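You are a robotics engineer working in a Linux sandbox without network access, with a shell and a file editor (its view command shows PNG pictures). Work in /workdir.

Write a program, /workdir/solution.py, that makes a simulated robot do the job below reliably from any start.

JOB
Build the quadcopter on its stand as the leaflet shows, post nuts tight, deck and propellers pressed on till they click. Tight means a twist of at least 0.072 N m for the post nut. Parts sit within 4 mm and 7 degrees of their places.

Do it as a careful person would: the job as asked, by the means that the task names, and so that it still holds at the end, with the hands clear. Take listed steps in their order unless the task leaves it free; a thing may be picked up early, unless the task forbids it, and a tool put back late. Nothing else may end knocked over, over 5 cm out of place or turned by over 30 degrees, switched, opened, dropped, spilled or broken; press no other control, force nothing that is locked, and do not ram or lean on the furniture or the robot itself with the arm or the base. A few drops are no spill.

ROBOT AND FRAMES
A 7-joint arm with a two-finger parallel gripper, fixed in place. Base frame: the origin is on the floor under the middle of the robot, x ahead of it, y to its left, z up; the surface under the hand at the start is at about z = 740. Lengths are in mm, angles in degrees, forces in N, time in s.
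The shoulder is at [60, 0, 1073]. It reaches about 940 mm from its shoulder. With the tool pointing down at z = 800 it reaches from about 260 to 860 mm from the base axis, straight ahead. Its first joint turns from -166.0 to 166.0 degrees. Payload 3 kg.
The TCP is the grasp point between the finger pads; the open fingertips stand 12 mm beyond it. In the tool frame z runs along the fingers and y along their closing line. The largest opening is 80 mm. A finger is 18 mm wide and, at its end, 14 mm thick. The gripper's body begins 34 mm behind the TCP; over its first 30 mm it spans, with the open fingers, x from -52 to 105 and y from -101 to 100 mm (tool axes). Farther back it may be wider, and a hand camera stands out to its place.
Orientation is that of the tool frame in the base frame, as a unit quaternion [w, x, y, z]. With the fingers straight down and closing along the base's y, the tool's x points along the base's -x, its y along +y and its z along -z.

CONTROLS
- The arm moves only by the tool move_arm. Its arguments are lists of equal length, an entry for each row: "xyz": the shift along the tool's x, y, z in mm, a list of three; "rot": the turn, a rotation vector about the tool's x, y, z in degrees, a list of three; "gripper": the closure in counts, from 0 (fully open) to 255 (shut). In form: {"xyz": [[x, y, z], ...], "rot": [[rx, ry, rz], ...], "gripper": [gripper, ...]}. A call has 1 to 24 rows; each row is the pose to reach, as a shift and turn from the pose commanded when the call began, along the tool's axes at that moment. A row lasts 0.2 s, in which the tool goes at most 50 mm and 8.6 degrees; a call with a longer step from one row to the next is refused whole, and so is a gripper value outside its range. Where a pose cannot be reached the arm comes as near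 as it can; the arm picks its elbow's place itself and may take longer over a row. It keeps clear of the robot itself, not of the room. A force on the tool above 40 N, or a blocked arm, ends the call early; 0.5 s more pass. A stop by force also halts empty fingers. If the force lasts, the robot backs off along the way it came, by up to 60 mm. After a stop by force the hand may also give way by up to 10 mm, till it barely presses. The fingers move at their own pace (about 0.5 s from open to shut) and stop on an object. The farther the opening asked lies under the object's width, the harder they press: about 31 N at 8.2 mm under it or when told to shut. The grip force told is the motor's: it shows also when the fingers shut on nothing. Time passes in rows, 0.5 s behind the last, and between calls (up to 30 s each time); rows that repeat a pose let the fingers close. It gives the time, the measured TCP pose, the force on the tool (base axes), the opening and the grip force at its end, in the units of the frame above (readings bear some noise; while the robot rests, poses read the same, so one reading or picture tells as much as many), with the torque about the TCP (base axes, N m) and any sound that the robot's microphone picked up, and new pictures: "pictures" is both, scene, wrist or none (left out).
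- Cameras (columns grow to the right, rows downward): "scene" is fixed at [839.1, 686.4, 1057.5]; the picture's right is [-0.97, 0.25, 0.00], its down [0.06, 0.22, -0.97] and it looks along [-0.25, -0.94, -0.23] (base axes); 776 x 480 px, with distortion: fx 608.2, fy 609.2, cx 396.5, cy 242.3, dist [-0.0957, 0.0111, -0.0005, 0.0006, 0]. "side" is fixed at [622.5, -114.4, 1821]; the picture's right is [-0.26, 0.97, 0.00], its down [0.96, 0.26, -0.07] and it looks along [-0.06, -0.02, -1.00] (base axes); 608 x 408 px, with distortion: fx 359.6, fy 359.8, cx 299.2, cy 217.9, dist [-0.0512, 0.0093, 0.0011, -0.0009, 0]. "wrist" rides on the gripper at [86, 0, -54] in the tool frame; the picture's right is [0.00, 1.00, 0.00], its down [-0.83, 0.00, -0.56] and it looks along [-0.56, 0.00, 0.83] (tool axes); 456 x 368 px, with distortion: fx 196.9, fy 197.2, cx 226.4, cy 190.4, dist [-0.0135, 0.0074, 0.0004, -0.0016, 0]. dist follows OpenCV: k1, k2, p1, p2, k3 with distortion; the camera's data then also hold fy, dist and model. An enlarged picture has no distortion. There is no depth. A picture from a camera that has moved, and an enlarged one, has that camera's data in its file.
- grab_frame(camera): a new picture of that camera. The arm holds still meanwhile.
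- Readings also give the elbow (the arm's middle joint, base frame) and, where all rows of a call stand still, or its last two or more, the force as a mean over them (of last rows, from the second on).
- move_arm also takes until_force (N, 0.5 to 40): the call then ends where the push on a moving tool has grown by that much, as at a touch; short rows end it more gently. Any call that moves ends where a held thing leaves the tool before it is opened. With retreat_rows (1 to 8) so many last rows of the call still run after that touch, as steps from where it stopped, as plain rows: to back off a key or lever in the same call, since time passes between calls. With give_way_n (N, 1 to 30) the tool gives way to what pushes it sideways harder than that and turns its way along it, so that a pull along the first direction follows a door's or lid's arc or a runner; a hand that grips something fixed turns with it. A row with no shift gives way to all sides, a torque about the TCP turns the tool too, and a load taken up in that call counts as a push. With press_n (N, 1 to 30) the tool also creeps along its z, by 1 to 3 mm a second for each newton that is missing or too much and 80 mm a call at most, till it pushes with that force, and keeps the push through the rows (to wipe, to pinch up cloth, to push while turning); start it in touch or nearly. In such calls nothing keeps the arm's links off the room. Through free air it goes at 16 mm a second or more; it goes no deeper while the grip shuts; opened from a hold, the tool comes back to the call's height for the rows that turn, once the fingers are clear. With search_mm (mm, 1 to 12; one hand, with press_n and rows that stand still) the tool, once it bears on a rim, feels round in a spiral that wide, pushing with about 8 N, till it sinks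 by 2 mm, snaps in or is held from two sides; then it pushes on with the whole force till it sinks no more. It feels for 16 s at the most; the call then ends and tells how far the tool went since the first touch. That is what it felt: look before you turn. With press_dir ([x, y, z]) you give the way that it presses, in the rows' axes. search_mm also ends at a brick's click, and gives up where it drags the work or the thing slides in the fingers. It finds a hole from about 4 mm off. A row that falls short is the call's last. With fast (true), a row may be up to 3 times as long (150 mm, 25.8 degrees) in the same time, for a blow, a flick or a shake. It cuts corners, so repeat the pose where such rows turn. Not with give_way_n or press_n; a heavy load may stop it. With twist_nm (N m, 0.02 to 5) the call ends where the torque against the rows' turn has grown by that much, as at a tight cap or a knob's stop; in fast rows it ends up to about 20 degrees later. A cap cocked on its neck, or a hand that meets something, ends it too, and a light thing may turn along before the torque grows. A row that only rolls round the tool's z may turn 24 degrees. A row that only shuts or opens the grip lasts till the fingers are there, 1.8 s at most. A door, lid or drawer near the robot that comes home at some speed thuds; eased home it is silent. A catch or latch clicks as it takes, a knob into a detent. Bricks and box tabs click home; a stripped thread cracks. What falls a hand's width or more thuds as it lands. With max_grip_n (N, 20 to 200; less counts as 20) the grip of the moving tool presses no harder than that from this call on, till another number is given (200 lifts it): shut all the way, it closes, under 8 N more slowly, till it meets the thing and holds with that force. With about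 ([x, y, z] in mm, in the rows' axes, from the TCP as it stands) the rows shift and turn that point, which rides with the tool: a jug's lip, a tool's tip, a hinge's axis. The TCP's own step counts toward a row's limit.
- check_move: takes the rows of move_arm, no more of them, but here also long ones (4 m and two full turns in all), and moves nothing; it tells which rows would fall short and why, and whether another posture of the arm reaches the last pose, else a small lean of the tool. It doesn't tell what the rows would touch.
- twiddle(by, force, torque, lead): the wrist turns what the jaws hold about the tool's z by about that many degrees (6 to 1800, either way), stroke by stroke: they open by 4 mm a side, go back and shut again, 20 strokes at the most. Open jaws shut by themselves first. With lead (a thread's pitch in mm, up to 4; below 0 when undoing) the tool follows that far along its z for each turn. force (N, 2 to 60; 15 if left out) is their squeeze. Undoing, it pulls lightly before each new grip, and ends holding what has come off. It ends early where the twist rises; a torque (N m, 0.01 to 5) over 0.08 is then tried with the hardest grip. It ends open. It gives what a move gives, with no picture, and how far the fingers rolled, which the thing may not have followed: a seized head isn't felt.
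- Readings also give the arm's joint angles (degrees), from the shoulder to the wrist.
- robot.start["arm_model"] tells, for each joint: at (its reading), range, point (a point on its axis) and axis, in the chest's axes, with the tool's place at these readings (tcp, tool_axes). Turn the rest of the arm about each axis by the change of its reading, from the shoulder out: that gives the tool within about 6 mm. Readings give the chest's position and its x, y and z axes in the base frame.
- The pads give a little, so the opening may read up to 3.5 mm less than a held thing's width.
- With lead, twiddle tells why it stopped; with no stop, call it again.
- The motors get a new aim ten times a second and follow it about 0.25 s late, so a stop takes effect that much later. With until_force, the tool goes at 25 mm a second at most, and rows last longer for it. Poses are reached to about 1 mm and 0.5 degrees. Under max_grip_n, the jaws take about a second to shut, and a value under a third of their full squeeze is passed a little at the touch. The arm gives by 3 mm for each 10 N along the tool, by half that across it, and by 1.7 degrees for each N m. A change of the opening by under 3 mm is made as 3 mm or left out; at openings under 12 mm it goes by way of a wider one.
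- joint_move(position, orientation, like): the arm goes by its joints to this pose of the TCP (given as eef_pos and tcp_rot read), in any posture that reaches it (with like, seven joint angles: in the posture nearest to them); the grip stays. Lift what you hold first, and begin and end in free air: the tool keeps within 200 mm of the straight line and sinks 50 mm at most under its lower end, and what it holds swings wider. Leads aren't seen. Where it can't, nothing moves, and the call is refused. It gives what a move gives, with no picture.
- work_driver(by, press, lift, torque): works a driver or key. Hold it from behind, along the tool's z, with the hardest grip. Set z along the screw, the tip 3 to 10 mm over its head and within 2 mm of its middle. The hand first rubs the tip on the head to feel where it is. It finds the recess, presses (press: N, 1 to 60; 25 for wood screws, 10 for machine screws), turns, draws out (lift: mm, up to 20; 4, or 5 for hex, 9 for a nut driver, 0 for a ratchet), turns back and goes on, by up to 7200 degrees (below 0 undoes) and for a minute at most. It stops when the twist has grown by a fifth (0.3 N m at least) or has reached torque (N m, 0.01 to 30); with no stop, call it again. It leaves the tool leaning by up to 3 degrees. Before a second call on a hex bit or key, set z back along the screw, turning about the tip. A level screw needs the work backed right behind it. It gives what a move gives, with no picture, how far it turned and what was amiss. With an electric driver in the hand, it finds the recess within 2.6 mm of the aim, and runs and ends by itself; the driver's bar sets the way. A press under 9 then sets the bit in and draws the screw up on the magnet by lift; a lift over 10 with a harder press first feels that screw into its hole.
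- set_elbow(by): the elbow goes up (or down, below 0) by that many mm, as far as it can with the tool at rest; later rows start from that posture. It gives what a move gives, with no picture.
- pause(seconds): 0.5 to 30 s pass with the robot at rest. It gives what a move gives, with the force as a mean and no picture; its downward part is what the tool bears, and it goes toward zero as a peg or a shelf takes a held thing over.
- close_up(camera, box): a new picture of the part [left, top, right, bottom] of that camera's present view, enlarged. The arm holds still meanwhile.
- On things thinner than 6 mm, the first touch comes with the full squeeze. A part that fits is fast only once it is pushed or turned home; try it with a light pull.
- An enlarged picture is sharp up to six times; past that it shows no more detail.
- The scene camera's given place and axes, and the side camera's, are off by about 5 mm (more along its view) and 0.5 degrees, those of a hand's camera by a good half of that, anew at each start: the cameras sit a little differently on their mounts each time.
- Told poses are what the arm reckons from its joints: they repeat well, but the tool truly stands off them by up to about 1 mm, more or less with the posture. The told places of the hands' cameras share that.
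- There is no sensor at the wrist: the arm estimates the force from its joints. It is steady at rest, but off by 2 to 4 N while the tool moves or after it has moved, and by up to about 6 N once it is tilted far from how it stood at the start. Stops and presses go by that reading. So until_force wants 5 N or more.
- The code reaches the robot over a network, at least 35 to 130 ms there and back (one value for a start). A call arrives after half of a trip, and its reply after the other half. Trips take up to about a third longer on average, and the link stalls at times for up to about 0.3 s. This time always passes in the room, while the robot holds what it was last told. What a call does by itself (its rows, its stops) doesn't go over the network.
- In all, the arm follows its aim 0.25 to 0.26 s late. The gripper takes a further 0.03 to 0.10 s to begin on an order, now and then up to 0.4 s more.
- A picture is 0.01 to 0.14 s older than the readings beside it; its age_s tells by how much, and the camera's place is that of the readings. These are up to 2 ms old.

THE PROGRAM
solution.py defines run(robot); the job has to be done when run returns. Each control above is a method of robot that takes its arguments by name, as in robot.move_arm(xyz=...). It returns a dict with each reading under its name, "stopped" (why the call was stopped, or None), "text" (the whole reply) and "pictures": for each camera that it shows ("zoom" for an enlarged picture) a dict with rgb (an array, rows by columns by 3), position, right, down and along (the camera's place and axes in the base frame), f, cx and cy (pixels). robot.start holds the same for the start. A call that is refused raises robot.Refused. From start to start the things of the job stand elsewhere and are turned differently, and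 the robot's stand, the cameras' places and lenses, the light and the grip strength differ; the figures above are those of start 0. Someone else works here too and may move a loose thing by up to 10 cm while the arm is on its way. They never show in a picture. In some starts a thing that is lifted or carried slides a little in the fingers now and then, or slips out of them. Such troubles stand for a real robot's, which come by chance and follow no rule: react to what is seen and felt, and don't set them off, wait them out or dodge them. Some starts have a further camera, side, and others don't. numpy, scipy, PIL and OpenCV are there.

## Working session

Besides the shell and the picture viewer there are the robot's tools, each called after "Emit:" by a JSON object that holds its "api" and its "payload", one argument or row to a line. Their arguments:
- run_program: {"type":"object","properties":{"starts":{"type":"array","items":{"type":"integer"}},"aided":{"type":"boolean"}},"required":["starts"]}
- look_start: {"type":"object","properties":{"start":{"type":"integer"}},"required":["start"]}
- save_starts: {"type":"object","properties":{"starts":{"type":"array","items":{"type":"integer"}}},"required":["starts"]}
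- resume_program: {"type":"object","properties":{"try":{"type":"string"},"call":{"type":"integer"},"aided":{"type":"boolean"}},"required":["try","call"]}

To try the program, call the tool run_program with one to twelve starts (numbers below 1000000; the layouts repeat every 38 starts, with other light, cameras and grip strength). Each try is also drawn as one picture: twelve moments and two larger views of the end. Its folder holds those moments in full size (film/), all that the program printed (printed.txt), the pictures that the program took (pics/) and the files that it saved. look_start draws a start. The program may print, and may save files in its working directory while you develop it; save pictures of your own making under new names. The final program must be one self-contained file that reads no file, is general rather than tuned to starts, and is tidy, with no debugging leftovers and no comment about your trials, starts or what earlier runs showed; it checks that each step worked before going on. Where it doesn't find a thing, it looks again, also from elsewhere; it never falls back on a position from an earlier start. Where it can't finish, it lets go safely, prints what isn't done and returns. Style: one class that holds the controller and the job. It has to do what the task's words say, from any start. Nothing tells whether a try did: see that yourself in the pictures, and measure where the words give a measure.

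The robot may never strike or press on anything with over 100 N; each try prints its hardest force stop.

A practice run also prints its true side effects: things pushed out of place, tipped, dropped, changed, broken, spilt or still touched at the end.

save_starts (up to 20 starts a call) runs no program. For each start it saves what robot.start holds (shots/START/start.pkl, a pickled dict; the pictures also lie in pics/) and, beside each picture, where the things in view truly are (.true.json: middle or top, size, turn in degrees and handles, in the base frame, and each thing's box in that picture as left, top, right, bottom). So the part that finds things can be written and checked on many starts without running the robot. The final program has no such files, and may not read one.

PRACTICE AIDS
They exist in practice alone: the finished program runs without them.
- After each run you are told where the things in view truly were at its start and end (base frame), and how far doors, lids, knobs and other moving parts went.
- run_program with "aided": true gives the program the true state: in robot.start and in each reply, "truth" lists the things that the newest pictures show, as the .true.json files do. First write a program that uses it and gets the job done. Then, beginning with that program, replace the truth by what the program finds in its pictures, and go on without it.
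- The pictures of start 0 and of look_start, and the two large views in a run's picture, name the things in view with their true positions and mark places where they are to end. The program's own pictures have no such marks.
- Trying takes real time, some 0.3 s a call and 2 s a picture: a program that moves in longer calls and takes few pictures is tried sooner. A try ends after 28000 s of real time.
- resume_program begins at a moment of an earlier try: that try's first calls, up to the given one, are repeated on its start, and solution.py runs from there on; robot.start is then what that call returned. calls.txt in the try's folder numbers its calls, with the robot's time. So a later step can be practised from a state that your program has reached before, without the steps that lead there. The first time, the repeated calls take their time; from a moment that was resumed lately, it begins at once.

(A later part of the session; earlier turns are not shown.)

```bash
cd /workdir; sed -n 1,310p dev/p4.py
```

```text
    # ------------------------------------------------------------ measuring parts

    def corners(self, thing):
        return apply(thing["pose"], self.models[thing["kind"]]["corners"])

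    def middle(self, thing):
        return apply(thing["pose"], self.models[thing["kind"]]["middle"])

    def apart(self, thing, other):
        return norm(self.middle(thing) - self.middle(other))

    def neighbours(self, thing):
        """The known things that may hide some of a thing."""
        return [other for other in self.loose + self.built if other is not thing and self.apart(thing, other) < 130]

    def forget(self, thing):
        self.loose = [other for other in self.loose if other is not thing]

    def sight(self, thing):
        """Look down on a loose part; if it has been moved, find it by its colours. Returns a picture of it, or None."""
        expected, model = self.middle(thing), self.models[thing["kind"]]
        others = [other for other in self.loose if other is not thing]
        for aims, away in ((AIMS, 0), (AIMS[2:], 90)):
            self.look_down(expected, 220, aims, away)
            view = self.shoot(self.corners(thing), 14)
            place, shown = self.fit(model, thing["pose"], [view], (4, 4, 1, 1, 1, 4), (4, 3, 2, 1.4, 1, 0.7))
            if shown > 0.75:
                thing["pose"] = place
                return view
            view = self.shoot(expected, 150)
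            found = [{"kind": kind, "pose": T, "score": score} for kind in guises(thing["kind"])
                     for score, T in self.spot(kind, view, lambda p: norm(p - expected, axis=1) < 170, 3,
                                               others + self.built + [self.leaflet]) if score > 0.35]
            found = [item for item in found if all(self.apart(item, other) > 14 for other in others)]
            if shown > 0.55:
                found.append({"kind": thing["kind"], "pose": place, "score": shown})
            if found:
                thing.update(max(found, key=lambda item: item["score"] - norm(self.middle(item) - expected) / 900))
                if norm(self.middle(thing) - expected) > 40:
                    self.look_down(self.middle(thing), 220, aims)
                return self.shoot(self.corners(thing), 14)
        return None

    def locate(self, thing):
        """Look at a loose part from two sides or more, and measure it and what is around it."""
        views = None
        if not thing.pop("fallen", False) and thing["pose"][2, 2] > 0.9 and not self.is_astray(thing):
            if view := self.sight(thing):
                self.look_down(self.middle(thing), 190, AIMS[2:], away=70)
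                views = [view, self.shoot(self.corners(thing), 14)]
        if not (views and self.measure(thing, views)):
            views = self.rummage(thing)
        if not views:
            self.forget(thing)
            raise Setback(f"the {thing['kind']} is not where it was")
        self.mend_map(thing, views)

    def measure(self, thing, views):
        """Fit a loose part to pictures: it may lie flat, on a block, or aslant. Tells whether they show it."""
        centre = self.middle(thing)
        places = [(kind, place) for kind in guises(thing["kind"])
                  for _, place in self.spot(kind, views[0], lambda p: norm(p - centre, axis=1) < 70, 1)]
        guesses = [(thing["kind"], thing["pose"])] + [(kind, T @ lie) for lie in LIES for kind, T in places]
        blockers, best = [other for other in self.built if self.apart(thing, other) < 130], (0.0, None, None)
        for kind, guess in guesses:
            T, shown = self.fit(self.models[kind], guess, views, (4, 4, 6, 6, 6, 5), (4, 3, 2, 1.4, 1, 0.7, 0.5),
                                blockers)
            best = max(best, (shown, kind, T), key=lambda item: item[0])
            if shown > 0.88:
                break
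        shown, kind, T = best
        if shown < 0.55:
            return False
        model = self.models[kind]
        if kind == "lying nut":
            T = T @ pose(z=7) @ pose(roll=-np.degrees(np.arctan2(T[2, 1], T[2, 2]))) @ pose(z=-7)
        if slant_of(T[:3, 2]) < 4:
            level = pose(*T[:3, 3], yaw_of(T))
            level, fine = self.fit(model, level, views, (1, 1, 1, 0, 0, 1), (1.5, 1, 0.7, 0.5), blockers)
            T = level if fine > shown - 0.06 else T
        sunk = self.table - 0.6 - apply(T, model["corners"])[:, 2].min()
        if sunk > 0:
            T = self.fit(model, raised(T, sunk), views, (2, 2, 0, 0, 0, 1), (2.5, 1.5, 1), blockers)[0]
        thing.update(kind=kind, pose=T)
        return True

    def evidence(self, view, colours, known):
        """For each colour, how much each pixel speaks for a new thing of it; less so where a known thing has it."""
        old = [self.outline(view, known, (colour, None, "grey" if colour == "black" else None)) for colour in colours]
        return [self.mask(view, colour) * np.where(grown(where, 2), 0.7, 1.5) - 0.5
                for colour, where in zip(colours, old)]

    def tally(self, specks, poses, views, images):
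        """How well a part in each of many poses explains the evidence in some pictures."""
        (places, normals, shades), total = specks, 0.0
        for view, image in zip(views, images):
            local = (inv(view["told"] @ self.mount) @ poses).astype(np.float32)
            points = places @ local[:, :3, :3].transpose(0, 2, 1) + local[:, None, :3, 3]
            facing = -np.einsum("nij,ni->nj", local[:, :3, :3], points[:, 0] / norm(points[:, :1], axis=2)) @ normals.T
            u, v = np.clip(np.round(project(view, points)), 0, np.array(image.shape[:0:-1]) - 1).astype(int).T
            total = total + np.mean(image[shades, v.T, u.T] * np.maximum(facing, 0), axis=1)
        return total / len(views)

    def search(self, kind, views, centre, radius, known):
        """Poses of a part that lies any way up and on anything, which explain colours that known things do not.

        Random poses climb by random steps. Returns the best one of each way to lie, as (score, pose), best first.
        """
        random = np.random.default_rng(0)
        places, normals, colours = specks_of(SHAPES[kind])
        colours, shades = np.unique(colours, return_inverse=True)
        specks = places.astype(np.float32), normals.astype(np.float32), shades
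        sharp = [self.evidence(view, colours, known) for view in views]
        blurred = lambda size: [np.array([cv2.GaussianBlur(image, (0, 0), size * view["f"] / 220) for image in images])
                                for view, images in zip(views, sharp)]
        cells = np.mgrid[-radius:radius:3, -radius:radius:3, 1:90:3].reshape(3, -1).T + (*centre[:2], self.table)
        seen = sum(cv2.remap(image.max(0) + 0.5, project(view, apply(inv(view["told"] @ self.mount), cells))
                             .astype(np.float32).reshape(-1, 30, 2), None, cv2.INTER_NEAREST).ravel()
                   for view, image in zip(views, blurred(1.5)))
        weights = np.exp(3 * seen)
        count, lies = 20000, Rotation.create_group("O")
        poses = np.tile(np.eye(4), (count, 1, 1))
        turns = Rotation.from_rotvec(random.normal(size=(count, 3)) * (0.2, 0.2, 0)) * Rotation.from_rotvec(
            random.uniform(-np.pi, np.pi, (count, 1)) * (0, 0, 1)) * lies[random.integers(24, size=count)]
        poses[:, :3, :3] = turns.as_matrix()
        poses[:, :3, 3] = (random.choice(cells, count, p=weights / weights.sum())
                           - turns.apply(random.choice(places, count)))
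        spread = np.sqrt(places.var(0).sum() - places.var(0))
        for size, keep, tries in ((4, 1500, 0), (4, 600, 3), (3, 300, 6), (2, 150, 10), (1.2, 80, 12), (0.7, 80, 12)):
            images = blurred(0.7 * size)
            for _ in range(tries // 2 + 1):
                steps = np.tile(np.eye(4), (tries + 1, len(poses), 1, 1))
                sizes = size * random.normal(size=(tries, len(poses), 6)) * random.random((tries, len(poses), 6))
                if tries:
                    turns = Rotation.from_rotvec(1.5 * sizes[..., 3:].reshape(-1, 3) / spread)
                    pivots = random.choice(places, len(turns))
                    steps[1:, :, :3, :3] = turns.as_matrix().reshape(tries, -1, 3, 3)
                    steps[1:, :, :3, 3] = sizes[..., :3] + (pivots - turns.apply(pivots)).reshape(tries, -1, 3)
                trials = (poses @ steps).reshape(-1, 4, 4)
                trials[:, 2, 3] = np.maximum(trials[:, 2, 3], self.table - (trials[:, 2, :3] @ places.T).min(1))
                scores = self.tally(specks, trials, views, images).reshape(tries + 1, -1)
                poses = trials[scores.argmax(0) * len(poses) + np.arange(len(poses))]
            scores = scores.max(0)
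            ways = np.einsum("nij,kij->nk", poses[:, :3, :3], lies.as_matrix()).argmax(1)
            order = np.argsort(-scores)
            firsts = order[np.sort(np.unique(ways[order], return_index=True)[1])]
            found = [(scores[k], poses[k]) for k in firsts]
            poses = poses[np.union1d(order[:keep], firsts)]
        return found

    def rummage(self, thing):
        """Find and measure a part that has fallen near its last place: first roughly, then from close pictures."""
        kind = guises(thing["kind"])[-1]
        known = [other for other in self.loose + self.built + [self.leaflet, {"kind": "stand", "pose": self.stand}]
                 if other is not thing]
        for radius in (135, norm(np.ptp(self.models[kind]["corners"], axis=0)) / 2 + 12):
            centre, views = self.middle(thing), []
            for aims, away in ((AIMS, 0), (AIMS[2:], 70), (AIMS[2:], 110)):
                self.look_down(centre, 220, aims, away)
                views.append(self.shoot(centre, radius))
            found = self.search(kind, views, centre, radius, known)
            fits = [(score / found[0][0], *self.fit(self.models[kind], T, views, (3, 3, 3, 8, 8, 8),
                                                    (4, 3, 2, 1.4, 1, 0.7, 0.5), self.built))
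                    for score, T in found[:10]]
            self.rummaged = dict(kind=kind, views=views, centre=centre, radius=radius, known=known, fits=fits)
            _, T, shown = max(fits, key=lambda item: item[2] + 0.3 * item[0])
            thing.update(kind=kind, pose=T)
        if kind == "nut" and T[2, 2] < 0.7:
            T = T @ inv(NUT_ON_SIDE)
            T = T @ pose(z=7) @ pose(roll=-np.degrees(np.arctan2(T[2, 1], T[2, 2]))) @ pose(z=-7)
            thing.update(kind="lying nut", pose=T)
        return views if shown > 0.55 else None

    def lookup(self, view, image, points):
        """Which of some points a picture shows on the set pixels of an image."""
        pixels = project(view, apply(inv(view["told"] @ self.mount), points)).astype(np.float32)
        return cv2.remap(image.astype(np.uint8), pixels, None, cv2.INTER_NEAREST) > 0

    def mend_map(self, thing, views):
        """Correct the scenery around a part by close pictures: drop what they see through, add wooden blocks."""
        middle = self.middle(thing)
        cells = np.mgrid[-90:90:2, -90:90:2, 0:1].T[0] + (*middle[:2], self.table + 10)
        alike = [other for other in self.loose + self.built
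                 if {"brass", "orange"} & set(self.patterns[other["kind"]]["groups"])]
        alike.append({"kind": "stand", "pose": self.stand})
        wood = self.within(grown(self.regions["mat"], -3), cells)
        for view in views:
            wood &= self.lookup(view, (self.mask(view, "table") > 0.5) & ~grown(self.outline(view, alike), 4), cells)
            empty = grown(self.bare(view)[0] | grown(self.outline(view, [thing]), 3), -round(view["f"] / 80))
            gone = norm(self.scenery - middle, axis=1) < 90
            if gone.any():
                gone[gone] = self.lookup(view, empty, self.scenery[None, gone])[0]
            self.scenery = self.scenery[~gone]
        wood = binary_opening(wood, np.ones((3, 3)))
        self.scenery = np.vstack([self.scenery, cells[wood & ~grown(wood, -2)] - (0, 0, 1)])

    def check_held(self):
        """Measure where the part sits in the fingers, as it may slide or turn. Tells whether it was found there."""
        held, model = self.held, self.models[self.held["kind"]]
        view = {**self.shoot(apply(self.tool @ held["pose"], model["corners"]), 8), "held": []}
        blockers = self.neighbours({**held, "pose": self.tool @ held["pose"]})
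        mix = (held["pose"][:3, :3] ** 2).T
        slack = lambda *sizes: np.sqrt(np.r_[mix @ np.square(sizes[:3]), mix @ np.square(sizes[3:])])
        T, shown = self.fit(model, view["tool"] @ held["pose"], [view], slack(1, 1, 0.3, 0.5, 0.7, 1.5),
                            (1.5, 1, 0.7, 0.5, 0.35), blockers)
        slides = [pose(x, 0, z + 6, 0, turn) @ pose(z=-6) @ held["pose"]
                  for x, z, turn in itertools.product((0, -3, 3), (0, 3.5), (0, -6, 6, -14, 14, -26, 26))]
        twists = [pose(z=6, roll=roll) @ pose(z=-6) @ held["pose"] @ pose(yaw=yaw)
                  for roll, yaw in itertools.product((0, -3.5, 3.5), (0, -6, 6, -13, 13, -21, 21, -30, 30))]
        for enough, guesses, sizes in ((0.75, slides, (3, 1, 3, 0.5, 8, 1.5)), (0.66, twists, (2, 1, 2, 3, 4, 4))):
            if shown < enough:
                other = self.best_fit(model, [view["tool"] @ guess for guess in guesses], [view], slack(*sizes),
                                      (3, 2, 1.4, 1, 0.7, 0.5, 0.35), blockers)
                T, shown = other if other[1] > shown + 0.12 else (T, shown)
        if shown > 0.45:
            held["pose"] = inv(view["tool"]) @ T
        return shown > 0.45

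    # ------------------------------------------------------------ taking and setting down

    def ease(self, tool, opening, cloud):
        """The room that the hand has on its way down to a pose; -1 if it cannot get there."""
        tips = apply(tool, [(x, y * (opening / 2 + 14), 12) for x in (-9, 9) for y in (-1, 1)])
        if tips[:, 2].min() < self.table - 0.8 or self.room(tool, opening, cloud[:400]) < 0:
            return -1.0
        room = min(self.room(tool, opening, cloud), self.room(tool, opening, cloud, fingers=False) - 3)
        for height in np.linspace(0, HOVER, 3 + int(slant_of(tool[:3, 2]) / 4))[1:]:
            if room > 0:
                room = min(room, self.room(raised(tool, height), opening, cloud))
        joints = self.posture(tool) if room > 0 else None
        for height, spare in ((HOVER, 1.0), (110, 0.4), (170, 0.4)):
            joints = None if joints is None else self.posture(raised(tool, height), joints, spare)
        return -1.0 if joints is None else room

    def nearby(self, point, but=None):
        """The obstacles around a point, the nearest first."""
        cloud = self.obstacles(but)
        away = norm(cloud[:, :2] - point[:2], axis=1)
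        return cloud[np.argsort(away)[:np.sum(away < 300)]]

    def has_balked(self, tool):
        """Whether about such a pose of the fingertips has been marked twice as being of no avail."""
        tip = apply(tool, TIP)
        return sum(norm(apply(T, TIP) - tip) < 5 and abs(T[:3, 1] @ tool[:3, 1]) > 0.97 for T in self.balked) > 1

    def bite(self, tool, width, own):
        """The opening at which the pads first touch a part's points; None unless both get a fair hold of it."""
        x, y, z = apply(inv(tool), own).T
        between = y[(np.abs(x) < 9.5) & (np.abs(y) < width / 2 + 12) & (z > -5) & (z < 11)]
        near, far = sorted((between.max(initial=0), -between.min(initial=0)))
        if near > width / 2 - 4 and far < width / 2 + 5 and self.room(tool, width, own, fingers=False) > 2:
            return max(width, 2 * far)
        return None

    def choose_grip(self, thing, ways, fits=lambda grip, width: True):
        """The first of some grips that has good room around a part, else the one with most: (grip, width, opening)."""
        cloud, own, best = self.nearby(self.middle(thing), thing), self.cloud(thing), (0.7, None)
        over = cKDTree(own[:, :2]).query(cloud[:, :2], distance_upper_bound=2.0)[1]
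        if np.any(cloud[over < len(own), 2] > own[:, 2].max() + 4):
            return None
        for grip, width in ways:
            tool = thing["pose"] @ grip
            span = None if self.has_balked(tool) else self.bite(tool, width, own)
            for opening in (min(80, span + 10), span + 5) if span else ():
                room = min(self.ease(tool, opening, cloud), 2.5)
                score = room + (opening - span - 5) / 5
                if room > 0.7 and score > best[0] and self.room(tool, opening, own) > 0.3 and fits(grip, width):
                    best = score, (grip, width, opening)
            if best[0] > 3.4:
                break
        return best[1]

    def descend(self, goal, force=8.0, stride=1.0):
        """Go down to a pose until a touch; one high up is tried again. Returns how far above it the tool has stayed."""
        left = np.inf
        for _ in range(4):
            stopped = self.glide(goal, stride, until_force=force)["stopped"]
            before, left = left, self.tool[2, 3] - goal[2, 3]
            if left < (1.5 if stopped else 0.4) or before - left < 0.7:
                break
        return left

    def grasp(self, thing, grip, width, opening):
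        """Take a part and lift it."""
        model, span = self.models[thing["kind"]], self.bite(thing["pose"] @ grip, width, self.cloud(thing))
        self.balked.append(thing["pose"] @ grip)
        self.travel(raised(thing["pose"] @ grip, HOVER))
        self.jaws(opening)
        T, shown = self.fit(model, thing["pose"], [self.shoot(self.corners(thing), 8)], (2, 2, 0.15, 0, 0, 2),
                            (2.5, 1.7, 1.1, 0.7, 0.5), self.neighbours(thing))
        if shown < 0.5:
            raise Setback(f"the {thing['kind']} has moved")
        thing["pose"] = T
        self.settle(raised(T @ grip, max(8.0, self.corners(thing)[:, 2].max() + 14 - (T @ grip)[2, 3])))
        if self.descend(T @ grip) > 1.5:
            self.balked.append(T @ grip)
            raise Setback(f"the fingers met something beside the {thing['kind']}")
        self.jaws(0)
        if not width - 4 < self.width < span + 2.5:
            self.jaws(opening)
            raise Setback(f"the fingers did not get the {thing['kind']}")
        self.balked.pop()
        # The jaws centre and square the part; only the error along their faces remains.
        error = step_of(inv(self.tool) @ T @ grip) * (1, 0, 1, 0, 1, 0)
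        self.held = {"kind": thing["kind"], "width": self.width, "pose": nudge(error) @ inv(grip)}
        self.forget(thing)
        if T[2, 3] > self.table + 3:
            under = self.cloud(thing)
            under[:, 2] = self.table + 10
```

```bash
cd /workdir; sed -n 310,617p dev/p4.py
```

```text
            under[:, 2] = self.table + 10
            self.scenery = np.vstack([self.scenery, under[norm(under[:, :2] - self.middle(thing)[:2], axis=1) < 28]])
        self.check_held()
        self.glide(raised(self.tool, HOVER), 15.0)

    def let_go(self, gap=3.5):
        """Open the fingers and lift them off the part. Returns it as a thing."""
        thing = {"kind": self.held["kind"], "pose": self.tool @ self.held["pose"]}
        opening, self.held = min(80.0, max(self.held["width"] + 1 + 2 * gap, self.width)), None
        self.jaws(opening)
        with contextlib.suppress(Setback):
            self.glide(raised(self.tool, HOVER), 15.0)
        return thing

    def free_spots(self):
        """Places on the mat within easy reach, the roomiest first."""
        cloud = self.obstacles()
        spots = apply(self.stand, GRID[::4, ::4][grown(self.regions["mat"], -6)[::4, ::4]])
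        room = cKDTree(cloud[:, :2]).query(spots[:, :2])[0]
        reach = norm(spots[:, :2] - self.shoulder[:2], axis=1)
        way = norm(spots - self.tool[:3, 3], axis=1)
        score = np.minimum(room, 90) - np.maximum(np.abs(reach - 530) - 170, 0) / 2 - 0.04 * way
        chosen = []
        for spot in spots[np.argsort(-score)]:
            if len(chosen) < 150 and all(norm(spot - other) > 20 for other in chosen):
                chosen.append(spot)
        return chosen

    def lowered(self, place, lean=None):
        """The tool's pose that sets the held part down on a place. With lean, the part comes down a little aslant."""
        inside = self.held["pose"]
        tool = place @ inv(inside)
        if lean is not None:
            tool = pose(yaw=yaw_of(tool), pitch=lean) @ DOWN
            tool[:3, 3] = place[:3, 3] - apply(tool, inside[:3, 3])
        low = min(apply(tool @ inside, self.models[self.held["kind"]]["corners"])[:, 2].min(),
                  apply(tool, [(-9, 0, 12), (9, 0, 12)])[:, 2].min() - 0.5)
        return raised(tool, self.table - low)

    def parking(self, wanted, leans):
        """A free place for the held part, best one where it can be taken as wanted, and the first lean that serves."""
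        kind, spots, found = self.held["kind"], self.free_spots(), []
        tree = cKDTree(self.obstacles()[:, :2])
        for lean, gap, spot, turn in itertools.product(leans, (16, 6), spots, sorted(range(-180, 180, 20), key=abs)):
            if len(found) > 200 or found and lean != found[0][1]:
                break
            place = pose(*spot, yaw_of(self.tool @ self.held["pose"]) + turn) @ pose(*-self.models[kind]["middle"][:2])
            thing = {"kind": kind, "pose": place}
            cloud = self.cloud(thing)
            if (tree.query(cloud[:, :2], distance_upper_bound=gap)[0].min() > gap
                    and self.within(self.regions["mat"], cloud).all()
                    and self.ease(self.lowered(place, lean), self.held["width"] + 9, self.nearby(spot)) > 3):
                found.append((thing, lean))
                if wanted(thing):
                    return thing, lean
        if not found:
            raise Setback(f"there is no free place for the {kind}")
        return found[0]

    def set_down(self, wanted=lambda thing: True, leans=()):
        """Put the held part on a free place of the mat; on another one if something is in the way. Returns it."""
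        leans = leans or (None, levelling(self.held["pose"][:3, 2]), 0)
        for _ in range(3):
            thing, lean = self.parking(wanted, leans)
            self.travel(raised(self.lowered(thing["pose"], lean), HOVER))
            sure = self.check_held()
            if self.descend(raised(self.lowered(thing["pose"], lean), -0.3), 6.0, 2.0) < 4 or not sure:
                break
            self.scenery = np.vstack([self.scenery, self.cloud(thing)])
        thing["fallen"] = self.let_go()["pose"][2, 2] < 0.9
        self.loose.append(thing)
        return thing

    def any_grip(self, thing):
        """A grip that serves to shift a part; for one that has tipped over, the one that rights it best."""
        def uprightness(way):
            x, _, z = way[0][2, :3]
            lean = np.radians(levelling(way[0][2, :3]))
            return x * np.sin(lean) - z * np.cos(lean)

        T, ways = thing["pose"], SHIFTS[family(thing["kind"])]
        if T[2, 2] < 0.7:
            ways = [(grip, width) for grip, width in rolled(ways) if (T @ grip)[2, 2] < -0.64]
            return self.choose_grip(thing, sorted(ways, key=uprightness, reverse=True))
        level = inv(T) @ pose(*T[:3, 3], yaw_of(T))
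        return self.choose_grip(thing, ways + [(level @ grip, width) for grip, width in ways if slant_of(T[:3, 2]) > 1])

    def slides(self, thing, cloud):
        """Shifts along the mat that take a part away from some points; the best ones first."""
        centre, own = self.middle(thing), self.cloud(thing)
        beside = cKDTree(cloud[cloud[:, 2] > self.table + 2])
        low = own[own[:, 2] < self.table + 9]
        gap = lambda way: beside.query((low if len(low) else own) + way)[0].min()
        lengths = (22,) if thing["kind"] == "lying nut" else (22, 40, 60, 90)
        # A propeller rolls over unless it is slid about along its blades.
        turns = [turn for turn in range(0, 360, 15) if family(thing["kind"]) != "propeller" or (turn + 30) % 180 <= 60]
        ways = [apply(pose(yaw=yaw_of(thing["pose"]) + turn), (length, 0, 0)) for length in lengths for turn in turns]
        ways = [way for way in ways if min(gap(way * k) for k in np.linspace(0.15, 1, 12)) > min(gap(0), 4) - 0.5
                and self.within(grown(self.regions["table"], -8), centre + way)]
        ways.sort(key=lambda way: norm(way) / 3 - min(gap(way), 30))
        freeing = (way for way in ways if self.any_grip({**thing, "pose": pose(*way) @ thing["pose"]}))
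        return list(itertools.islice(freeing, 6)) or ways[:12]

    def any_drag(self, thing):
        """A way to slide a part out of a place that is too tight to grip it, as (tool pose, shift); or None."""
        centre, own = self.middle(thing), self.cloud(thing)
        cloud = self.nearby(centre, thing)
        turns = (90, 270, 0, 180, 45, 135, 225, 315)
        for room, lean, way, turn in itertools.product((3, 0.7), (0, 15, 30), self.slides(thing, cloud), turns):
            tool = pose(*centre, np.degrees(np.arctan2(way[1], way[0])) + turn, lean) @ DOWN @ pose(z=-12)
            while self.room(tool, 0, own) < 1.5:
                tool = raised(tool, 0.5)
            path = (pose(*way * k) @ raised(tool, -2) for k in np.linspace(0, 1, 5))
            if not self.has_balked(tool) and all(self.ease(T, 0, cloud) > room for T in path):
                return tool, way
        return None

    def drag(self, thing, tool, way):
        """Slide a part along under the shut fingertips."""
        self.balked += [tool, tool]
        self.travel(raised(tool, HOVER))
        self.jaws(0)
        if self.descend(raised(tool, -2.5), 6.0, 2.0) > 6:
            raise Setback(f"the fingers met something over the {thing['kind']}")
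        step = np.r_[way @ tool[:3, :3], 0, 0, 0]
        shares = np.r_[np.zeros(5), np.linspace(0.1, 1, 14), 1, 1]
        self.rows([step * share for share in shares], press_n=7, press_dir=(-tool[2, :3]).tolist())
        self.glide(raised(self.tool, 8), 2.0)
        self.glide(raised(self.tool, HOVER), 15.0)
        self.jaws(80)
        thing["pose"] = pose(*way) @ thing["pose"]

    def shift(self, thing, wanted):
        """Bring a measured part nearer to a place where it can be taken as wanted. Returns it."""
        way = self.any_grip(thing)
        # A lying nut spins out of a grip that is askew, so it is rather slid.
        if not way and not (thing["kind"] == "lying nut" and self.any_drag(thing)):
            way = self.choose_grip(thing, askew(SHIFTS[family(thing["kind"])]))
        if way:
            self.grasp(thing, *way)
            return self.set_down(wanted)
        if way := self.any_drag(thing):
            self.drag(thing, *way)
            return thing
        raise Setback(f"the fingers have no room at the {thing['kind']}")

    def is_astray(self, thing):
        """Whether a loose part has come to lie on the stand."""
        return np.abs(apply(inv(self.stand), self.middle(thing))[:2]).max() < 102

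    def make_way(self, coming):
        """Move the loose parts that lie on the stand, or that the fingers could not get at once another is seated."""
        def free(thing, alone=False):
            loose, built = self.loose, self.built
            self.loose, self.built = [] if alone else loose, built + [coming]
            way = self.any_grip(thing)
            self.loose, self.built = loose, built
            return way is not None

        def must_go(thing):
            if self.is_astray(thing):
                return thing["kind"] not in guises(coming["kind"])
            return not free(thing) and (self.any_grip(thing) or not free(thing, alone=True) and self.any_drag(thing))

        for thing in list(self.loose):
            if thing.get("fallen"):
                self.locate(thing)
            stays = thing["kind"] in COUNTS or thing["kind"] != coming["kind"]
            if stays and self.apart(thing, coming) < 220 and must_go(thing):
                self.locate(thing)
                if must_go(thing):
                    self.shift(thing, free)

    def fetch(self, kind, seats):
        """Get a part of a kind into the fingers so that it can go to one of some seats. Returns that seat."""
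        reached = {}

        def fits(grip, width):
            if id(grip) not in reached:
                reached[id(grip)] = self.seat_for(kind, grip, width, seats)
            return reached[id(grip)] is not None

        def plan(thing):
            if thing["kind"] == "lying nut":
                return self.choose_grip(thing, GRIPS["lying nut"])
            return self.choose_grip(thing, GRIPS[family(kind)], fits)

        def effort(thing):
            return not self.is_astray(thing), thing["kind"] != kind, not plan(thing), not self.any_grip(thing)

        if not any(thing["kind"] in guises(kind) for thing in self.loose):
            self.survey(guises(kind))
        things = [thing for thing in self.loose if thing["kind"] in guises(kind)]
        if not things:
            raise Setback(f"no {kind} is to be seen")
        thing = min(things, key=effort)
        for _ in range(8):
            self.locate(thing)
            way = plan(thing)
            if way is None:
                thing = self.shift(thing, plan)
                continue
            self.grasp(thing, *way)
            if thing["kind"] == kind:
                return reached[id(way[0])]
            self.held.update(kind="nut", pose=self.held["pose"] @ NUT_ON_SIDE)
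            thing = self.set_down(plan, leans=(-28, -22))
        raise Setback(f"the {kind} could not be taken")

    # ------------------------------------------------------------ fitting parts

    def clearance(self, kind, tool, width):
        """How far above a pose the fingers have room to let a part go; None if they have none."""
        cloud = self.nearby(tool[:3, 3])
        for room, height in itertools.product((1.2, 0.3), np.arange(0, DROP.get(family(kind), 0) + 0.1, 0.5)):
            if self.ease(raised(tool, height), width + 5, cloud) > room:
                return height
        return None

    def seat_for(self, kind, grip, width, seats):
        """The seat, as (base, offset), that the hand reaches best with a grip; None if it reaches none."""
        choices = []
        for base, offset in seats:
            tool = base["pose"] @ offset @ grip
            joints = self.posture(tool)
            if joints is not None and self.clearance(kind, tool, width) is not None:
                choices.append((abs(joints[6] - self.arm["range"][6].mean()), base, offset))
        return min(choices, key=lambda item: item[0])[1:] if choices else None

    def remeasure(self, base, views):
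        """Fit a part of the build to pictures anew. Tells whether they show it."""
        kind = base["kind"]
        if kind == "plate" and sum(thing["kind"] == "nut" for thing in self.built) == 4:
            kind = "stack"
        blockers = [thing for thing in self.built if thing is not base and (kind, thing["kind"]) != ("stack", "nut")]
        T, shown = self.fit(self.models[kind], base["pose"], views, (1, 1, 0.4, 0.1, 0.1, 1),
                            (2, 1.4, 1, 0.7, 0.5, 0.35), blockers)
        if shown > 0.45:
            base["pose"] = T
        return shown > 0.45

    def line_up(self, base, offset):
        """Bring the held part just over the height at which it enters its seat. Returns the tool's pose when seated."""
        kind = self.held["kind"]
        entry = ENTRY[family(kind)]
        goal = lambda: base["pose"] @ offset @ inv(self.held["pose"])
        scene = np.vstack([apply(base["pose"] @ offset, self.models[kind]["corners"]), self.corners(base)])
        # A propeller's blade hides the motor from straight above, so the first look is from beside it.
        self.travel(raised(goal(), entry + 45) @ pose(y=28 if family(kind) == "propeller" else 0))
        for look in range(4):
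            sure = look > 1 or self.check_held()
            seen = self.remeasure(base, [self.shoot(scene, 4)])
            if not look and not (sure and seen):
                raise Setback(f"the {base['kind'] if sure else kind} does not look as it should")
            miss = step_of(inv(self.tool) @ raised(goal(), entry + 3))
            if norm(miss[:2]) < 0.45 and abs(miss[2]) < 1.5 and norm(miss[3:]) < 0.6:
                break
            blocked = self.clearance(kind, raised(goal(), 1.0), self.held["width"] - 2) is None
            if blocked or kind == "nut" and not self.runs_true():
                raise Setback(f"the {kind} has slid in the fingers")
            self.glide(raised(goal(), entry + 3), 12.0)
        return goal()

    def runs_true(self):
        """Whether the held nut sits on the axis about which the wrist turns."""
        return norm(self.held["pose"][:2, 3]) < 2.2 and slant_of(self.held["pose"][:3, 2]) < 4

    def push(self, force, count, **options):
        """Press straight down with a force for some rows, and ease off again."""
        self.rows([np.zeros(6)] * count, press_n=force, press_dir=(-self.tool[2, :3]).tolist(), **options)
        self.glide(raised(self.tool, 0.3 * max(self.force[2] - 4, 0)))

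    def insert(self, base, offset):
        """Lower the held part into its seat. If it stays on the rim, line it up again and feel for the way in."""
        kind = self.held["kind"]
        for attempt in range(3):
            goal = self.line_up(base, offset)
            drop = self.clearance(kind, goal, self.held["width"])
            drop = DROP.get(family(kind), 0) if drop is None else drop
            short = goal[2, 3] + drop + SHORT.get(family(kind), 2.5)
            self.clicked = False
            self.descend(raised(goal, drop or -1.0), 7.0)
            if attempt and self.tool[2, 3] > short and not drop:
                self.push(8, 3, search_mm=2.5)
            if self.tool[2, 3] < short or self.clicked:
                return
            self.glide(raised(self.tool, ENTRY[family(kind)] + 10), 15.0)
        raise Setback(f"the {kind} does not go into its seat")

    def inspect(self, thing, seat):
        """Measure a part that has been let go at its seat, from two sides or more. Tells whether it sits there."""
        model = self.models[thing["kind"]]
        round_part = family(thing["kind"]) in ("nut", "propeller")
        guesses = ([np.eye(4), pose(z=4), pose(z=5, pitch=6), pose(z=5, pitch=-6)]
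                   + [pose(x, y, 3) for x, y in ((5, 0), (-5, 0), (0, 5), (0, -5))]
                   + [pose(yaw=yaw) for yaw in (-5, 5, -11, 11, -18, 18) if round_part])
        views = [self.shoot(apply(seat, model["corners"]), 8)]
        for enough in (0.6, 0.55, 0.45):
            with contextlib.suppress(Setback):
                self.look_down(seat[:3, 3], 170, AIMS[1:], away=70)
                views.append(self.shoot(apply(seat, model["corners"]), 8))
            fits = [self.fit(model, seat @ guess, views, (2, 2, 2, 2, 2, 2), (2.5, 1.7, 1.1, 0.7, 0.5), self.built)
                    for guess in guesses]
            thing["pose"], shown = max(fits, key=lambda item: item[1] + 0.04 * (item is fits[0]))
            off = step_of(inv(seat) @ thing["pose"])
            if shown > enough and norm(off[:2]) < 3 and abs(off[2]) < 3 and norm(off[3:5 if round_part else 6]) < 3.5:
                return True
        return False
```

```bash
cd /workdir; cat dev/droptest.py; cat dev/devrun.py; cat dev/off.py; cat dev/stub.py; cat dev/ed.py; cat dev/mk.sh
```

```text
"""drops parts on purpose and tries to get them back"""
from devrun import *
import os
def slim(v): return {**{k:x for k,x in v.items() if k not in('masks','tone','smooth')},'smooth':v['smooth'].astype(np.float16)}
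_search=Dev.search
def search(s,kind,views,centre,radius,known):
    t=time.process_time(); r=_search(s,kind,views,centre,radius,known)
    with open('search.pkl','ab') as f: pickle.dump(dict(n=s.n,kind=kind,views=[slim(v) for v in views],centre=centre,radius=radius,known=known,state=s.state(),truth=s.truth),f)
    s.log('  search',kind,round(radius),'top',[round(float(x[0]),3) for x in r[:4]],f'{time.process_time()-t:.0f}s'); return r
Dev.search=search
_rum=Dev.rummage
def rummage(s,t):
    r=_rum(s,t); s.log('  rummaged',t['kind'],'up',t['pose'][2,:3],'mid',apply(inv(s.stand),s.middle(t)),r is not None,s.true_off(t)); return r
Dev.rummage=rummage
class Enough(Exception): pass
def drop(b,t,rng,mode):
    b.locate(t); way=b.choose_grip(t,GRIPS[family(t['kind'])] if t['kind']!='lying nut' else []) or b.any_grip(t)
    if not way: return None
    b.grasp(t,*way)
    if mode=='build':
        xy=rng.uniform(-1,1,2)*(75,60); top=max([b.cloud(x)[:,2].max() for x in b.built]+[b.table+28])
        for _ in range(50):
            place=pose(*apply(b.stand,(*xy,0))[:2],top+rng.uniform(28,45),rng.uniform(0,360)); tool=place@inv(b.held['pose'])
            if b.posture(tool) is not None: break
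    else:
        spot=b.free_spots()[0]
        for _ in range(50):
            tool=pose(spot[0],spot[1],b.table+rng.uniform(85,110),rng.uniform(0,360),rng.choice([-45,55,75]),rng.choice([-50,0,50]))@DOWN
            if b.posture(tool) is not None and b.room(tool,40,b.obstacles(),True)>25: break
    b.travel(tool); b.command('pause',seconds=0.5)
    held,b.held=b.held,None; p=b.tool@held['pose']; b.jaws(min(80,held['width']+20))
    t={'kind':held['kind'],'pose':pose(*p[:2,3],b.table,yaw_of(p)),'fallen':True}; b.loose.append(t); b.recover(); return t
def test(robot,stages=(0,1,2,3,5,6),count=8,kinds=None):
    n=int(os.getcwd().split('start')[-1]); rng=np.random.default_rng(n); b=Dev(robot); stage=stages[n%len(stages)]
    inst=Dev.install
    def install(s,*a):
        if len(s.built)>=stage: raise Enough
        return inst(s,*a)
    Dev.install=install
    try: b.get_ready(); b.build()
    except Enough: pass
    order=[b.loose[k] for k in rng.permutation(len(b.loose))]; out=[]; seen=set()
    order.sort(key=lambda t:not('arm' in t['kind'] or t['kind']=='plate'))
    for t in order:
        if t['kind'] in seen or len(out)>=count or kinds and family(t['kind']) not in kinds or not any(t is x for x in b.loose): continue
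        seen.add(t['kind']); mode='build' if rng.random()<0.65 else 'mat'; b.log('== DROP',t['kind'],mode); res=''
        try:
            t=drop(b,t,rng,mode)
            if t is None: continue
            for k in range(5):
                b.locate(t); res+=f"{np.degrees(np.arccos(np.clip(t['pose'][2,2],-1,1))):.0f}{'*' if b.is_astray(t) else ''}>"
                if t['pose'][2,2]>0.9 and not b.is_astray(t): res+='ok'; break
                t=b.shift(t,lambda t:True)
        except Setback as e:
            res+='X '+str(e)[4:30]; b.log('FAILED',e); b.save(f'back{b.n}')
            try: b.recover()
            except Setback: pass
        except Exception: b.log(traceback.format_exc()); res+='CRASH'
        out.append(f"{t['kind'][:7] if t else ''}/{mode[0]} {res}"); b.log('RESULT',out[-1])
    print(stage,'; '.join(out))
import sys,time,pickle,traceback
sys.path.insert(0,'/workdir/dev')
from quad import *
import quad
np.set_printoptions(precision=2,suppress=True,linewidth=200)
KEYS="mean force,joints allow a turn about the tool's z of,stopped,text,clock,eef_pos,tcp_rot,wrist_force,torque,gripper_width,grasp_force,joint angles,elbow,chest position,chest axes,pictures,truth,arm_model,stops so far,strokes".split(",")
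class Dev(QuadcopterBuilder):
    """logs fits and calls"""
    def __init__(s,robot):
        s.logf=open('log.txt','a'); s.n=0; s.pics=0; s.clock=0; s.last=None; s.t0=time.process_time()
        super().__init__(robot); s.n=0; s.truth=None
        class R:
            Refused=robot.Refused
            def __getattr__(_,name):
                def call(**k):
                    try: r=getattr(robot,name)(**k)
                    except robot.Refused as e:
                        s.log('REFUSED',name,e,'from',s.joints,s.tool[:3,3],'to',{a:np.round(b,2).tolist() for a,b in k.items()} if name=='joint_move' else ''); raise
                    if name=='close_up': s.shot=r
                    if r.get('truth') is not None: s.truth=r['truth']
                    return r
                return call
        s.robot=R()
    def log(s,*a):
        print(f'[{s.n} t{s.clock:.0f}]',*a,file=s.logf,flush=True)
    def note(s,r):
        s.n+=1; s.clock=r.get('clock',0); s.reply=r
        if r.get('stopped') and 'as much as was asked' not in r['stopped']: s.log('   STOP:',r['stopped'][:100],'F',np.array(r['wrist_force']),'w',r['gripper_width'],'at',s.rel(pose(*r['eef_pos'])) if s.stand is not None else '')
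        for key in r:
            if key not in KEYS and not key.startswith('stopped in'): s.log('   key:',key,r[key])
        return super().note(r)
    def shoot(s,*a,**k):
        b=s.tool; s.n+=1; s.view=super().shoot(*a,**k); d=step_of(inv(b)@s.tool)
        return s.view
    def rel(s,T): 
        T=inv(s.stand)@T; return f'{T[:3,3]} yaw {yaw_of(T):.1f} tilt {slant_of(T[:3,2]):.1f}'
    def fit(s,model,T,views,*a,**k):
        r=super().fit(model,T,views,*a,**k); s.last=(model,r,views,a[2] if len(a)>2 else k.get('blockers',()))
        s.fits=getattr(s,'fits',[])+[s.last]; return r
    def snap(s,tag,T=None):
        c=[f for f in getattr(s,'fits',[]) if T is None or np.allclose(f[1][0],T,atol=1e-6)] or [s.last]
        model,(T,sh),views,bl=c[-1]; s.fits=[]; ims=[]
        for v in views[-2:]:
            im=np.clip(v['smooth'],0,255).astype(np.uint8)
            idx=s.visible(model,T,v,bl)
            for p in project(v,apply(inv(v['told']@s.mount)@T,model['points'][idx])): cv2.circle(im,(int(round(p[0])),int(round(p[1]))),0,(0,255,0),-1)
            ims.append(im)
        s.pics+=1; cv2.imwrite(f'o{s.pics:03d}_{tag.replace(" ","_")}.jpg',np.hstack(ims)[:,:,::-1],[1,92]); return f'shown {sh:.2f} o{s.pics:03d}'
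    def locate(s,t):
        s.fits=[]; before=s.middle(t)
        try: super().locate(t)
        finally:
            n=len(s.fits); s.log('locate',t['kind'],s.rel(t['pose']),f'moved {norm(s.middle(t)-before):.1f} fits {n}',s.snap('loc_'+t['kind'],t['pose']) if s.last else '')
    def true_off(s,t):
        m=s.middle(t); c=[x for x in s.truth or [] if x['name'].split()[-1]==t['kind'].split()[-1].replace('autopilot','board')]
        if not c: return ''
        x=min(c,key=lambda x:norm(x['centre']-m))
        return f"TRUE {np.round((x['centre']-m)@s.tool[:3,:3],1)} tilt {x['tilt']}" if norm(x['centre']-m)<40 else ''
    def check_held(s,*a,**k):
        s.fits=[]; b=s.held['pose']
        try: return super().check_held(*a,**k)
        finally:
            n=len(s.fits)
            if n: s.keep('held',s.view,kind=s.held['kind'],before=b,after=s.held['pose'])
            if s.held: s.log('  held',s.held['kind'],'w',s.width,'d',step_of(s.held['pose']@inv(b))[3:],'dp',s.held['pose'][:3,3]-b[:3,3],'fits',n,s.snap('held',s.tool@s.held['pose']) if n else '',s.true_off({**s.held,'pose':s.tool@s.held['pose']}))
    def remeasure(s,base,views):
        b=base['pose']
        try: return super().remeasure(base,views)
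        finally: s.log('  base',base['kind'],step_of(inv(b)@base['pose']),s.snap('base'))
    def grasp(s,t,g,w,o):
        s.log('grasp',t['kind'],'grip',g[:3,3],f'yaw {yaw_of(g):.0f} lean {slant_of(g[:3,2]):.0f} w {w} o {o}')
        super().grasp(t,g,w,o)
    def descend(s,goal,*a,**k):
        r=super().descend(goal,*a,**k); s.log('  descend left',round(r,2),'err',step_of(inv(goal)@s.tool),'F',s.force); return r
    def set_down(s,*a,**k):
        t=super().set_down(*a,**k); s.log('set down',t['kind'],s.rel(t['pose'])); return t
    def inspect(s,t,seat):
        r=super().inspect(t,seat); s.log('inspect',t['kind'],r,step_of(inv(seat)@t['pose']),s.snap('insp',t['pose']),s.true_off(t)); return r
    def state(s): return {k:getattr(s,k) for k in ('stand','table','scenery','regions','leaflet','loose','built','held','mount','gains','opening','eye')}
    def save(s,tag):
        s.log('SAVE',tag,f'cpu {time.process_time()-s.t0:.0f}'); pickle.dump(s.state(),open(f'state_{tag}.pkl','wb'))
def _keep(s,tag,v,**k):
    import pickle
    d=dict(tag=tag,n=s.n,rgb=s.shot['pictures']['zoom']['rgb'],told=v['told'],f=v['f'],centre=v['centre'],tool=v['tool'],width=v['width'],mount=s.mount,gains=s.gains,truth=s.truth,**k)
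    with open('held.pkl','ab') as f: pickle.dump(d,f)
Dev.keep=_keep
_fp=Dev.fit_pads
def fit_pads(s,v,g):
    s.fits=[]; r=_fp(s,v,g); s.log('pads',r,round(max(f[1][1] for f in s.fits),2),'mount',step_of(s.mount),'table',round(s.stand[2,3],2)); return r
Dev.fit_pads=fit_pads
def left(s,base,off): return step_of(inv(base['pose']@off)@s.tool@s.held['pose']) if s.held else ''
def wrapm(name,before=None,after=None):
    f=getattr(Dev,name)
    def g(s,*a,**k):
        if before: before(s,*a,**k)
        r=f(s,*a,**k)
        if after: after(s,r,*a,**k)
        return r
    setattr(Dev,name,g)
Dev.report=lambda s,why: (s.log('SETBACK',why),print('setback:',str(why)[:70]),s.save(f'back{s.n}'))
wrapm('install',lambda s,kind,*a: s.log('== INSTALL',kind),lambda s,*a: s.save(str(len(s.built))))
wrapm('drag',lambda s,t,tool,way: s.log('DRAG',t['kind'],s.rel(t['pose']),'tool',s.rel(tool)),lambda s,r,t,*a: s.log('  dragged to',s.rel(t['pose'])))
def ins(s,base,off): s.seat=(base,off)
wrapm('insert',ins,lambda s,r,b,o: s.log('  inserted',left(s,b,o)))
wrapm('push',lambda s,f,c,**k: s.log('  push',f,k,'from',left(s,*s.seat)),lambda s,r,*a,**k: s.log('  pushed',left(s,*s.seat),s.force,'clicked',s.clicked))
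wrapm('press_on',lambda s,t,f: s.log('  press_on',f),lambda s,r,t,f: s.log('  press_on done',s.clicked))
wrapm('survey',lambda s,k: s.log('SURVEY',k),lambda s,r,k: s.log('  surveyed',len(s.loose)))
wrapm('get_ready',None,lambda s,r: (s.save('ready'),s.log(len(s.loose),'things')))
_tw=Dev.twiddle
STRIP=()
def twiddle(s,by,**k):
    r=_tw(s,by,**k); s.log('  twiddle',by,k,r,'z',round(s.tool[2,3],1),'F',s.force)
    import os
    if r[1] and int(os.getcwd().split('start')[-1]) in STRIP and sum(t['kind']=='nut' for t in s.built)==3:
        for tq in (0.11,0.15,0.2,0.27,0.35): s.log('  STRIP',tq,_tw(s,90,torque=tq),s.reply['stopped'])
    return r
Dev.twiddle=twiddle
def whole(robot,state=None):
    b=Dev(robot)
    try: b.work()
    except Exception as e: b.log(traceback.format_exc()); print(repr(e),len(b.built))
    b.log('END',len(b.built),s_(b)); b.save('end')
def s_(b): return b.reply.get('stops so far')
import sys,pickle,json,numpy as np,cv2
sys.path.insert(0,'/workdir/dev')
from quad import *
from sheet import sheet
class Fake:
    def __init__(s,n=0):
        s.start=pickle.load(open(f'/workdir/shots/{n}/start.pkl','rb'))
def fat(v):
    v=dict(v); v['smooth']=v['smooth'].astype(np.float32); v['tone']=np.log(v['smooth']+25); v['masks']={}; return v
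_b=None
def load(path,n=0):
    global _b
    if _b is None: _b=QuadcopterBuilder(Fake(n))
    d=pickle.load(open(path,'rb'))
    b=_b; b.stand=d['stand']; b.mount=d['mount']; b.gains=d['gains']; b.table=b.stand[2,3]
    return b,[fat(v) for v in d['views']],d
def img(v,g=1): return np.clip(v['smooth']*g,0,255).astype(np.uint8)
def draw(b,im,v,model,T,col=(255,0,255),s=1):
    idx=b.visible(model,T,v)
    px=project(v,apply(inv(v['told']@b.mount)@T,model['points'][idx]))
    for p in px: cv2.circle(im,(int(round((p[0]+.5)*s-.5)),int(round((p[1]+.5)*s-.5))),0,col,-1)
    return im
def mosaic(b,vs,s=0.6,X=(300,-480),Y=(-620,620),z=0):
    xs=np.arange(X[0],X[1],-1/s)[::-1]; ys=np.arange(Y[0],Y[1],1/s)
    gx,gy=np.meshgrid(xs,ys,indexing='ij')
    P=apply(b.stand,np.c_[gx.ravel(),gy.ravel(),np.full(gx.size,z)])
    out=np.zeros((gx.size,3),np.uint8); best=np.full(gx.size,1e9)
    for v in vs:
        cam=v['told']@b.mount
        px=project(v,apply(inv(cam),P)).astype(np.float32)
        ok=(px>1).all(1)&(px[:,0]<454)&(px[:,1]<371)
        d=norm(P[:,:2]-cam[:2,3],axis=1); m=ok&(d<best)
        im=cv2.remap(img(v,b.gains),px.reshape(*gx.shape,2),None,cv2.INTER_LINEAR).reshape(-1,3)
        out[m]=im[m]; best[m]=d[m]
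    return out.reshape(*gx.shape,3)
import glob
K={'frame plate':'plate','red motor arm':'red arm','black motor arm':'black arm','power board':'power board','autopilot board':'autopilot','flight camera':'camera','small battery':'battery','post nut':'nut','battery deck':'deck','orange propeller':'orange propeller','white propeller':'white propeller'}
def truth(n):
    T={}
    for f in glob.glob(f'/workdir/shots/{n}/pics/*.true.json'):
        for t in json.load(open(f))['things']: T[tuple(t['centre'])]=t
    return [dict(t,kind=K[t['name']]) for t in T.values()]
def mid(b,kind,T):
    c=b.models[kind]['corners']; return apply(T,(c.min(0)+c.max(0))/2)
def world(b,vs,s=0.52):
    im=mosaic(b,vs,s).copy()
    def put(P,col):
        q=apply(inv(b.stand),P)
        for p,c in zip(q,col): cv2.circle(im,(int((p[1]+620)*s),int((p[0]+480)*s)),0,tuple(int(x) for x in c),-1)
    S=b.scenery[np.argsort(b.scenery[:,2])]
    put(S,cv2.applyColorMap(np.clip((S[:,2]-740)*3.5,0,255).astype(np.uint8),cv2.COLORMAP_TURBO)[:,0,::-1])
    for t in b.loose:
        P=b.cloud(t)[::4]; put(P,[(0,255,0)]*len(P))
        p=apply(inv(b.stand),t['pose'][:3,3]); cv2.putText(im,t['kind'][:3],(int((p[1]+620)*s)+6,int((p[0]+480)*s)-6),0,.35,(255,255,255),1)
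    return im
def builder():
    global _b
    if _b is None: _b=QuadcopterBuilder(Fake(0))
    return _b
def helds(run):
    L=[]
    with open(f'/workdir/runs/{run}/held.pkl','rb') as f:
        while True:
            try: d=pickle.load(f)
            except EOFError: return L
            d['smooth']=cv2.GaussianBlur(d['rgb'].astype(np.float32),(0,0),0.7); d['tone']=np.log(d['smooth']+25); d['masks']={}; d['held']=[]; L.append(d)
def restore(run,tag):
    b=builder(); b.__dict__.update(pickle.load(open(f'/workdir/runs/{run}/state_{tag}.pkl','rb')))
    n=int(run.split('start')[1])
    try:
        s=pickle.load(open(f'/workdir/shots/{n}/start.pkl','rb')); arm=s['arm_model']
        b.arm={k:np.array(arm[k],float) for k in ('at','range','point','axis')}; b.arm['axis']/=norm(b.arm['axis'],axis=1)[:,None]; b.arm['point']+=s['chest position']
        b.arm['tool']=b.frame(np.add(arm['tcp'],s['chest position']),arm['tool_axes']); b.shoulder=b.arm['point'][0]; b.note(s)
    except FileNotFoundError: pass
    return b
def plan_view(b,s=0.7,extra=()):
    im=np.full((int(800*s),int(1240*s),3),40,np.uint8)
    def px(P): q=apply(inv(b.stand),P); return np.c_[(q[:,1]+620)*s,(q[:,0]+480)*s].astype(int)
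    for key,col in (('table',(110,90,50)),('mat',(70,90,110))):
        for p in px(apply(b.stand,GRID[b.regions[key]])): cv2.circle(im,tuple(p),2,col,-1)
    S=b.scenery[np.argsort(b.scenery[:,2])]
    for p,c in zip(px(S),cv2.applyColorMap(np.clip((S[:,2]-740)*3.5,0,255).astype(np.uint8),cv2.COLORMAP_TURBO)[:,0,::-1]): cv2.circle(im,tuple(p),1,c.tolist(),-1)
    for t in b.loose+b.built+[{'kind':'stand','pose':b.stand}]:
        for p in px(b.cloud(t)): cv2.circle(im,tuple(p),0,(0,255,0),-1)
        p=px(t['pose'][None,:3,3])[0]; cv2.putText(im,t['kind'][:3],(p[0]+6,p[1]-6),0,.4,(255,255,255),1)
    for p in px(np.array(extra).reshape(-1,3)): cv2.circle(im,tuple(p),3,(255,0,255),-1)
    c=px(b.shoulder[None])[0]
    for r in (295,790): cv2.circle(im,tuple(c),int(r*s),(200,200,200),1)
    return im
def views_of(run): return [fat(v) for v in pickle.load(open(f'/workdir/runs/{run}/views.pkl','rb'))]
def pic(b,run,n,width=80):
    j=json.load(open(f'/workdir/runs/{run}/pics/{n:03d}_zoom.json')); rgb=cv2.imread(f'/workdir/runs/{run}/pics/{n:03d}_zoom.png')[:,:,::-1]
    told=b.frame(j['position'],[j[k] for k in ('right','down','along')]); sm=cv2.GaussianBlur(rgb.astype(np.float32),(0,0),0.7)
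    return {'smooth':sm,'tone':np.log(sm+25),'told':told,'f':j['f'],'masks':{},'centre':np.array([j['cx'],j['cy']]),'tool':told@inv(b.eye),'width':width,'held':[]}
def pics_before(b,run,n,k=2):
    ns=sorted(int(f.split('/')[-1].split('_')[0]) for f in glob.glob(f'/workdir/runs/{run}/pics/*_zoom.png'))
    return [pic(b,run,m) for m in [m for m in ns if m<=n][-k:]]
def dots(b,im,v,P,col):
    for p in project(v,apply(inv(v['told']@b.mount),P)):
        if abs(p).max()<5000: cv2.circle(im,(int(p[0]),int(p[1])),1,col,-1)
    return im
def pics_before(b,run,n,k=2):
    ns=sorted(int(f.split('/')[-1].split('_')[0]) for f in glob.glob(f'/workdir/runs/{run}/pics/*_zoom.png'))
    calls=[int(l.split()[0]) for l in open(f'/workdir/runs/{run}/calls.txt') if 'close_up' in l]
    return [pic(b,run,m) for m in [m for m,c in zip(ns,calls) if c<=n][-k:]]
def nth(b,run,i,width=80):
    ns=sorted(int(f.split('/')[-1].split('_')[0]) for f in glob.glob(f'/workdir/runs/{run}/pics/*_zoom.png'))
    return pic(b,run,ns[i],width)
def fresh(run):
    """a builder with the start's own camera, from the try's first wrist picture"""
    b=QuadcopterBuilder(Fake(0)); return b
import sys; sys.path.insert(0,'/workdir/dev')
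from devrun import *
def run(robot): whole(robot)
def sub(f,a,b):
    f='/workdir/dev/'+f; s=open(f).read(); assert s.count(a)==1,(f,a,s.count(a)); open(f,'w').write(s.replace(a,b))
def method(f,name,new):
    import re
    f='/workdir/dev/'+f; s=open(f).read(); a=s.index(f'    def {name}(')
    m=re.search(r'\n\n(    def |    @|    # ---|\Z)',s[a:]); b=a+m.start()+1 if m else len(s)
    open(f,'w').write(s[:a]+new.strip('\n')+'\n'+s[b:] if new else s[:a]+s[b+1:])
#!/bin/bash
cd /workdir/dev; cat p1.py p2.py p3.py p4.py p5.py > quad.py
```

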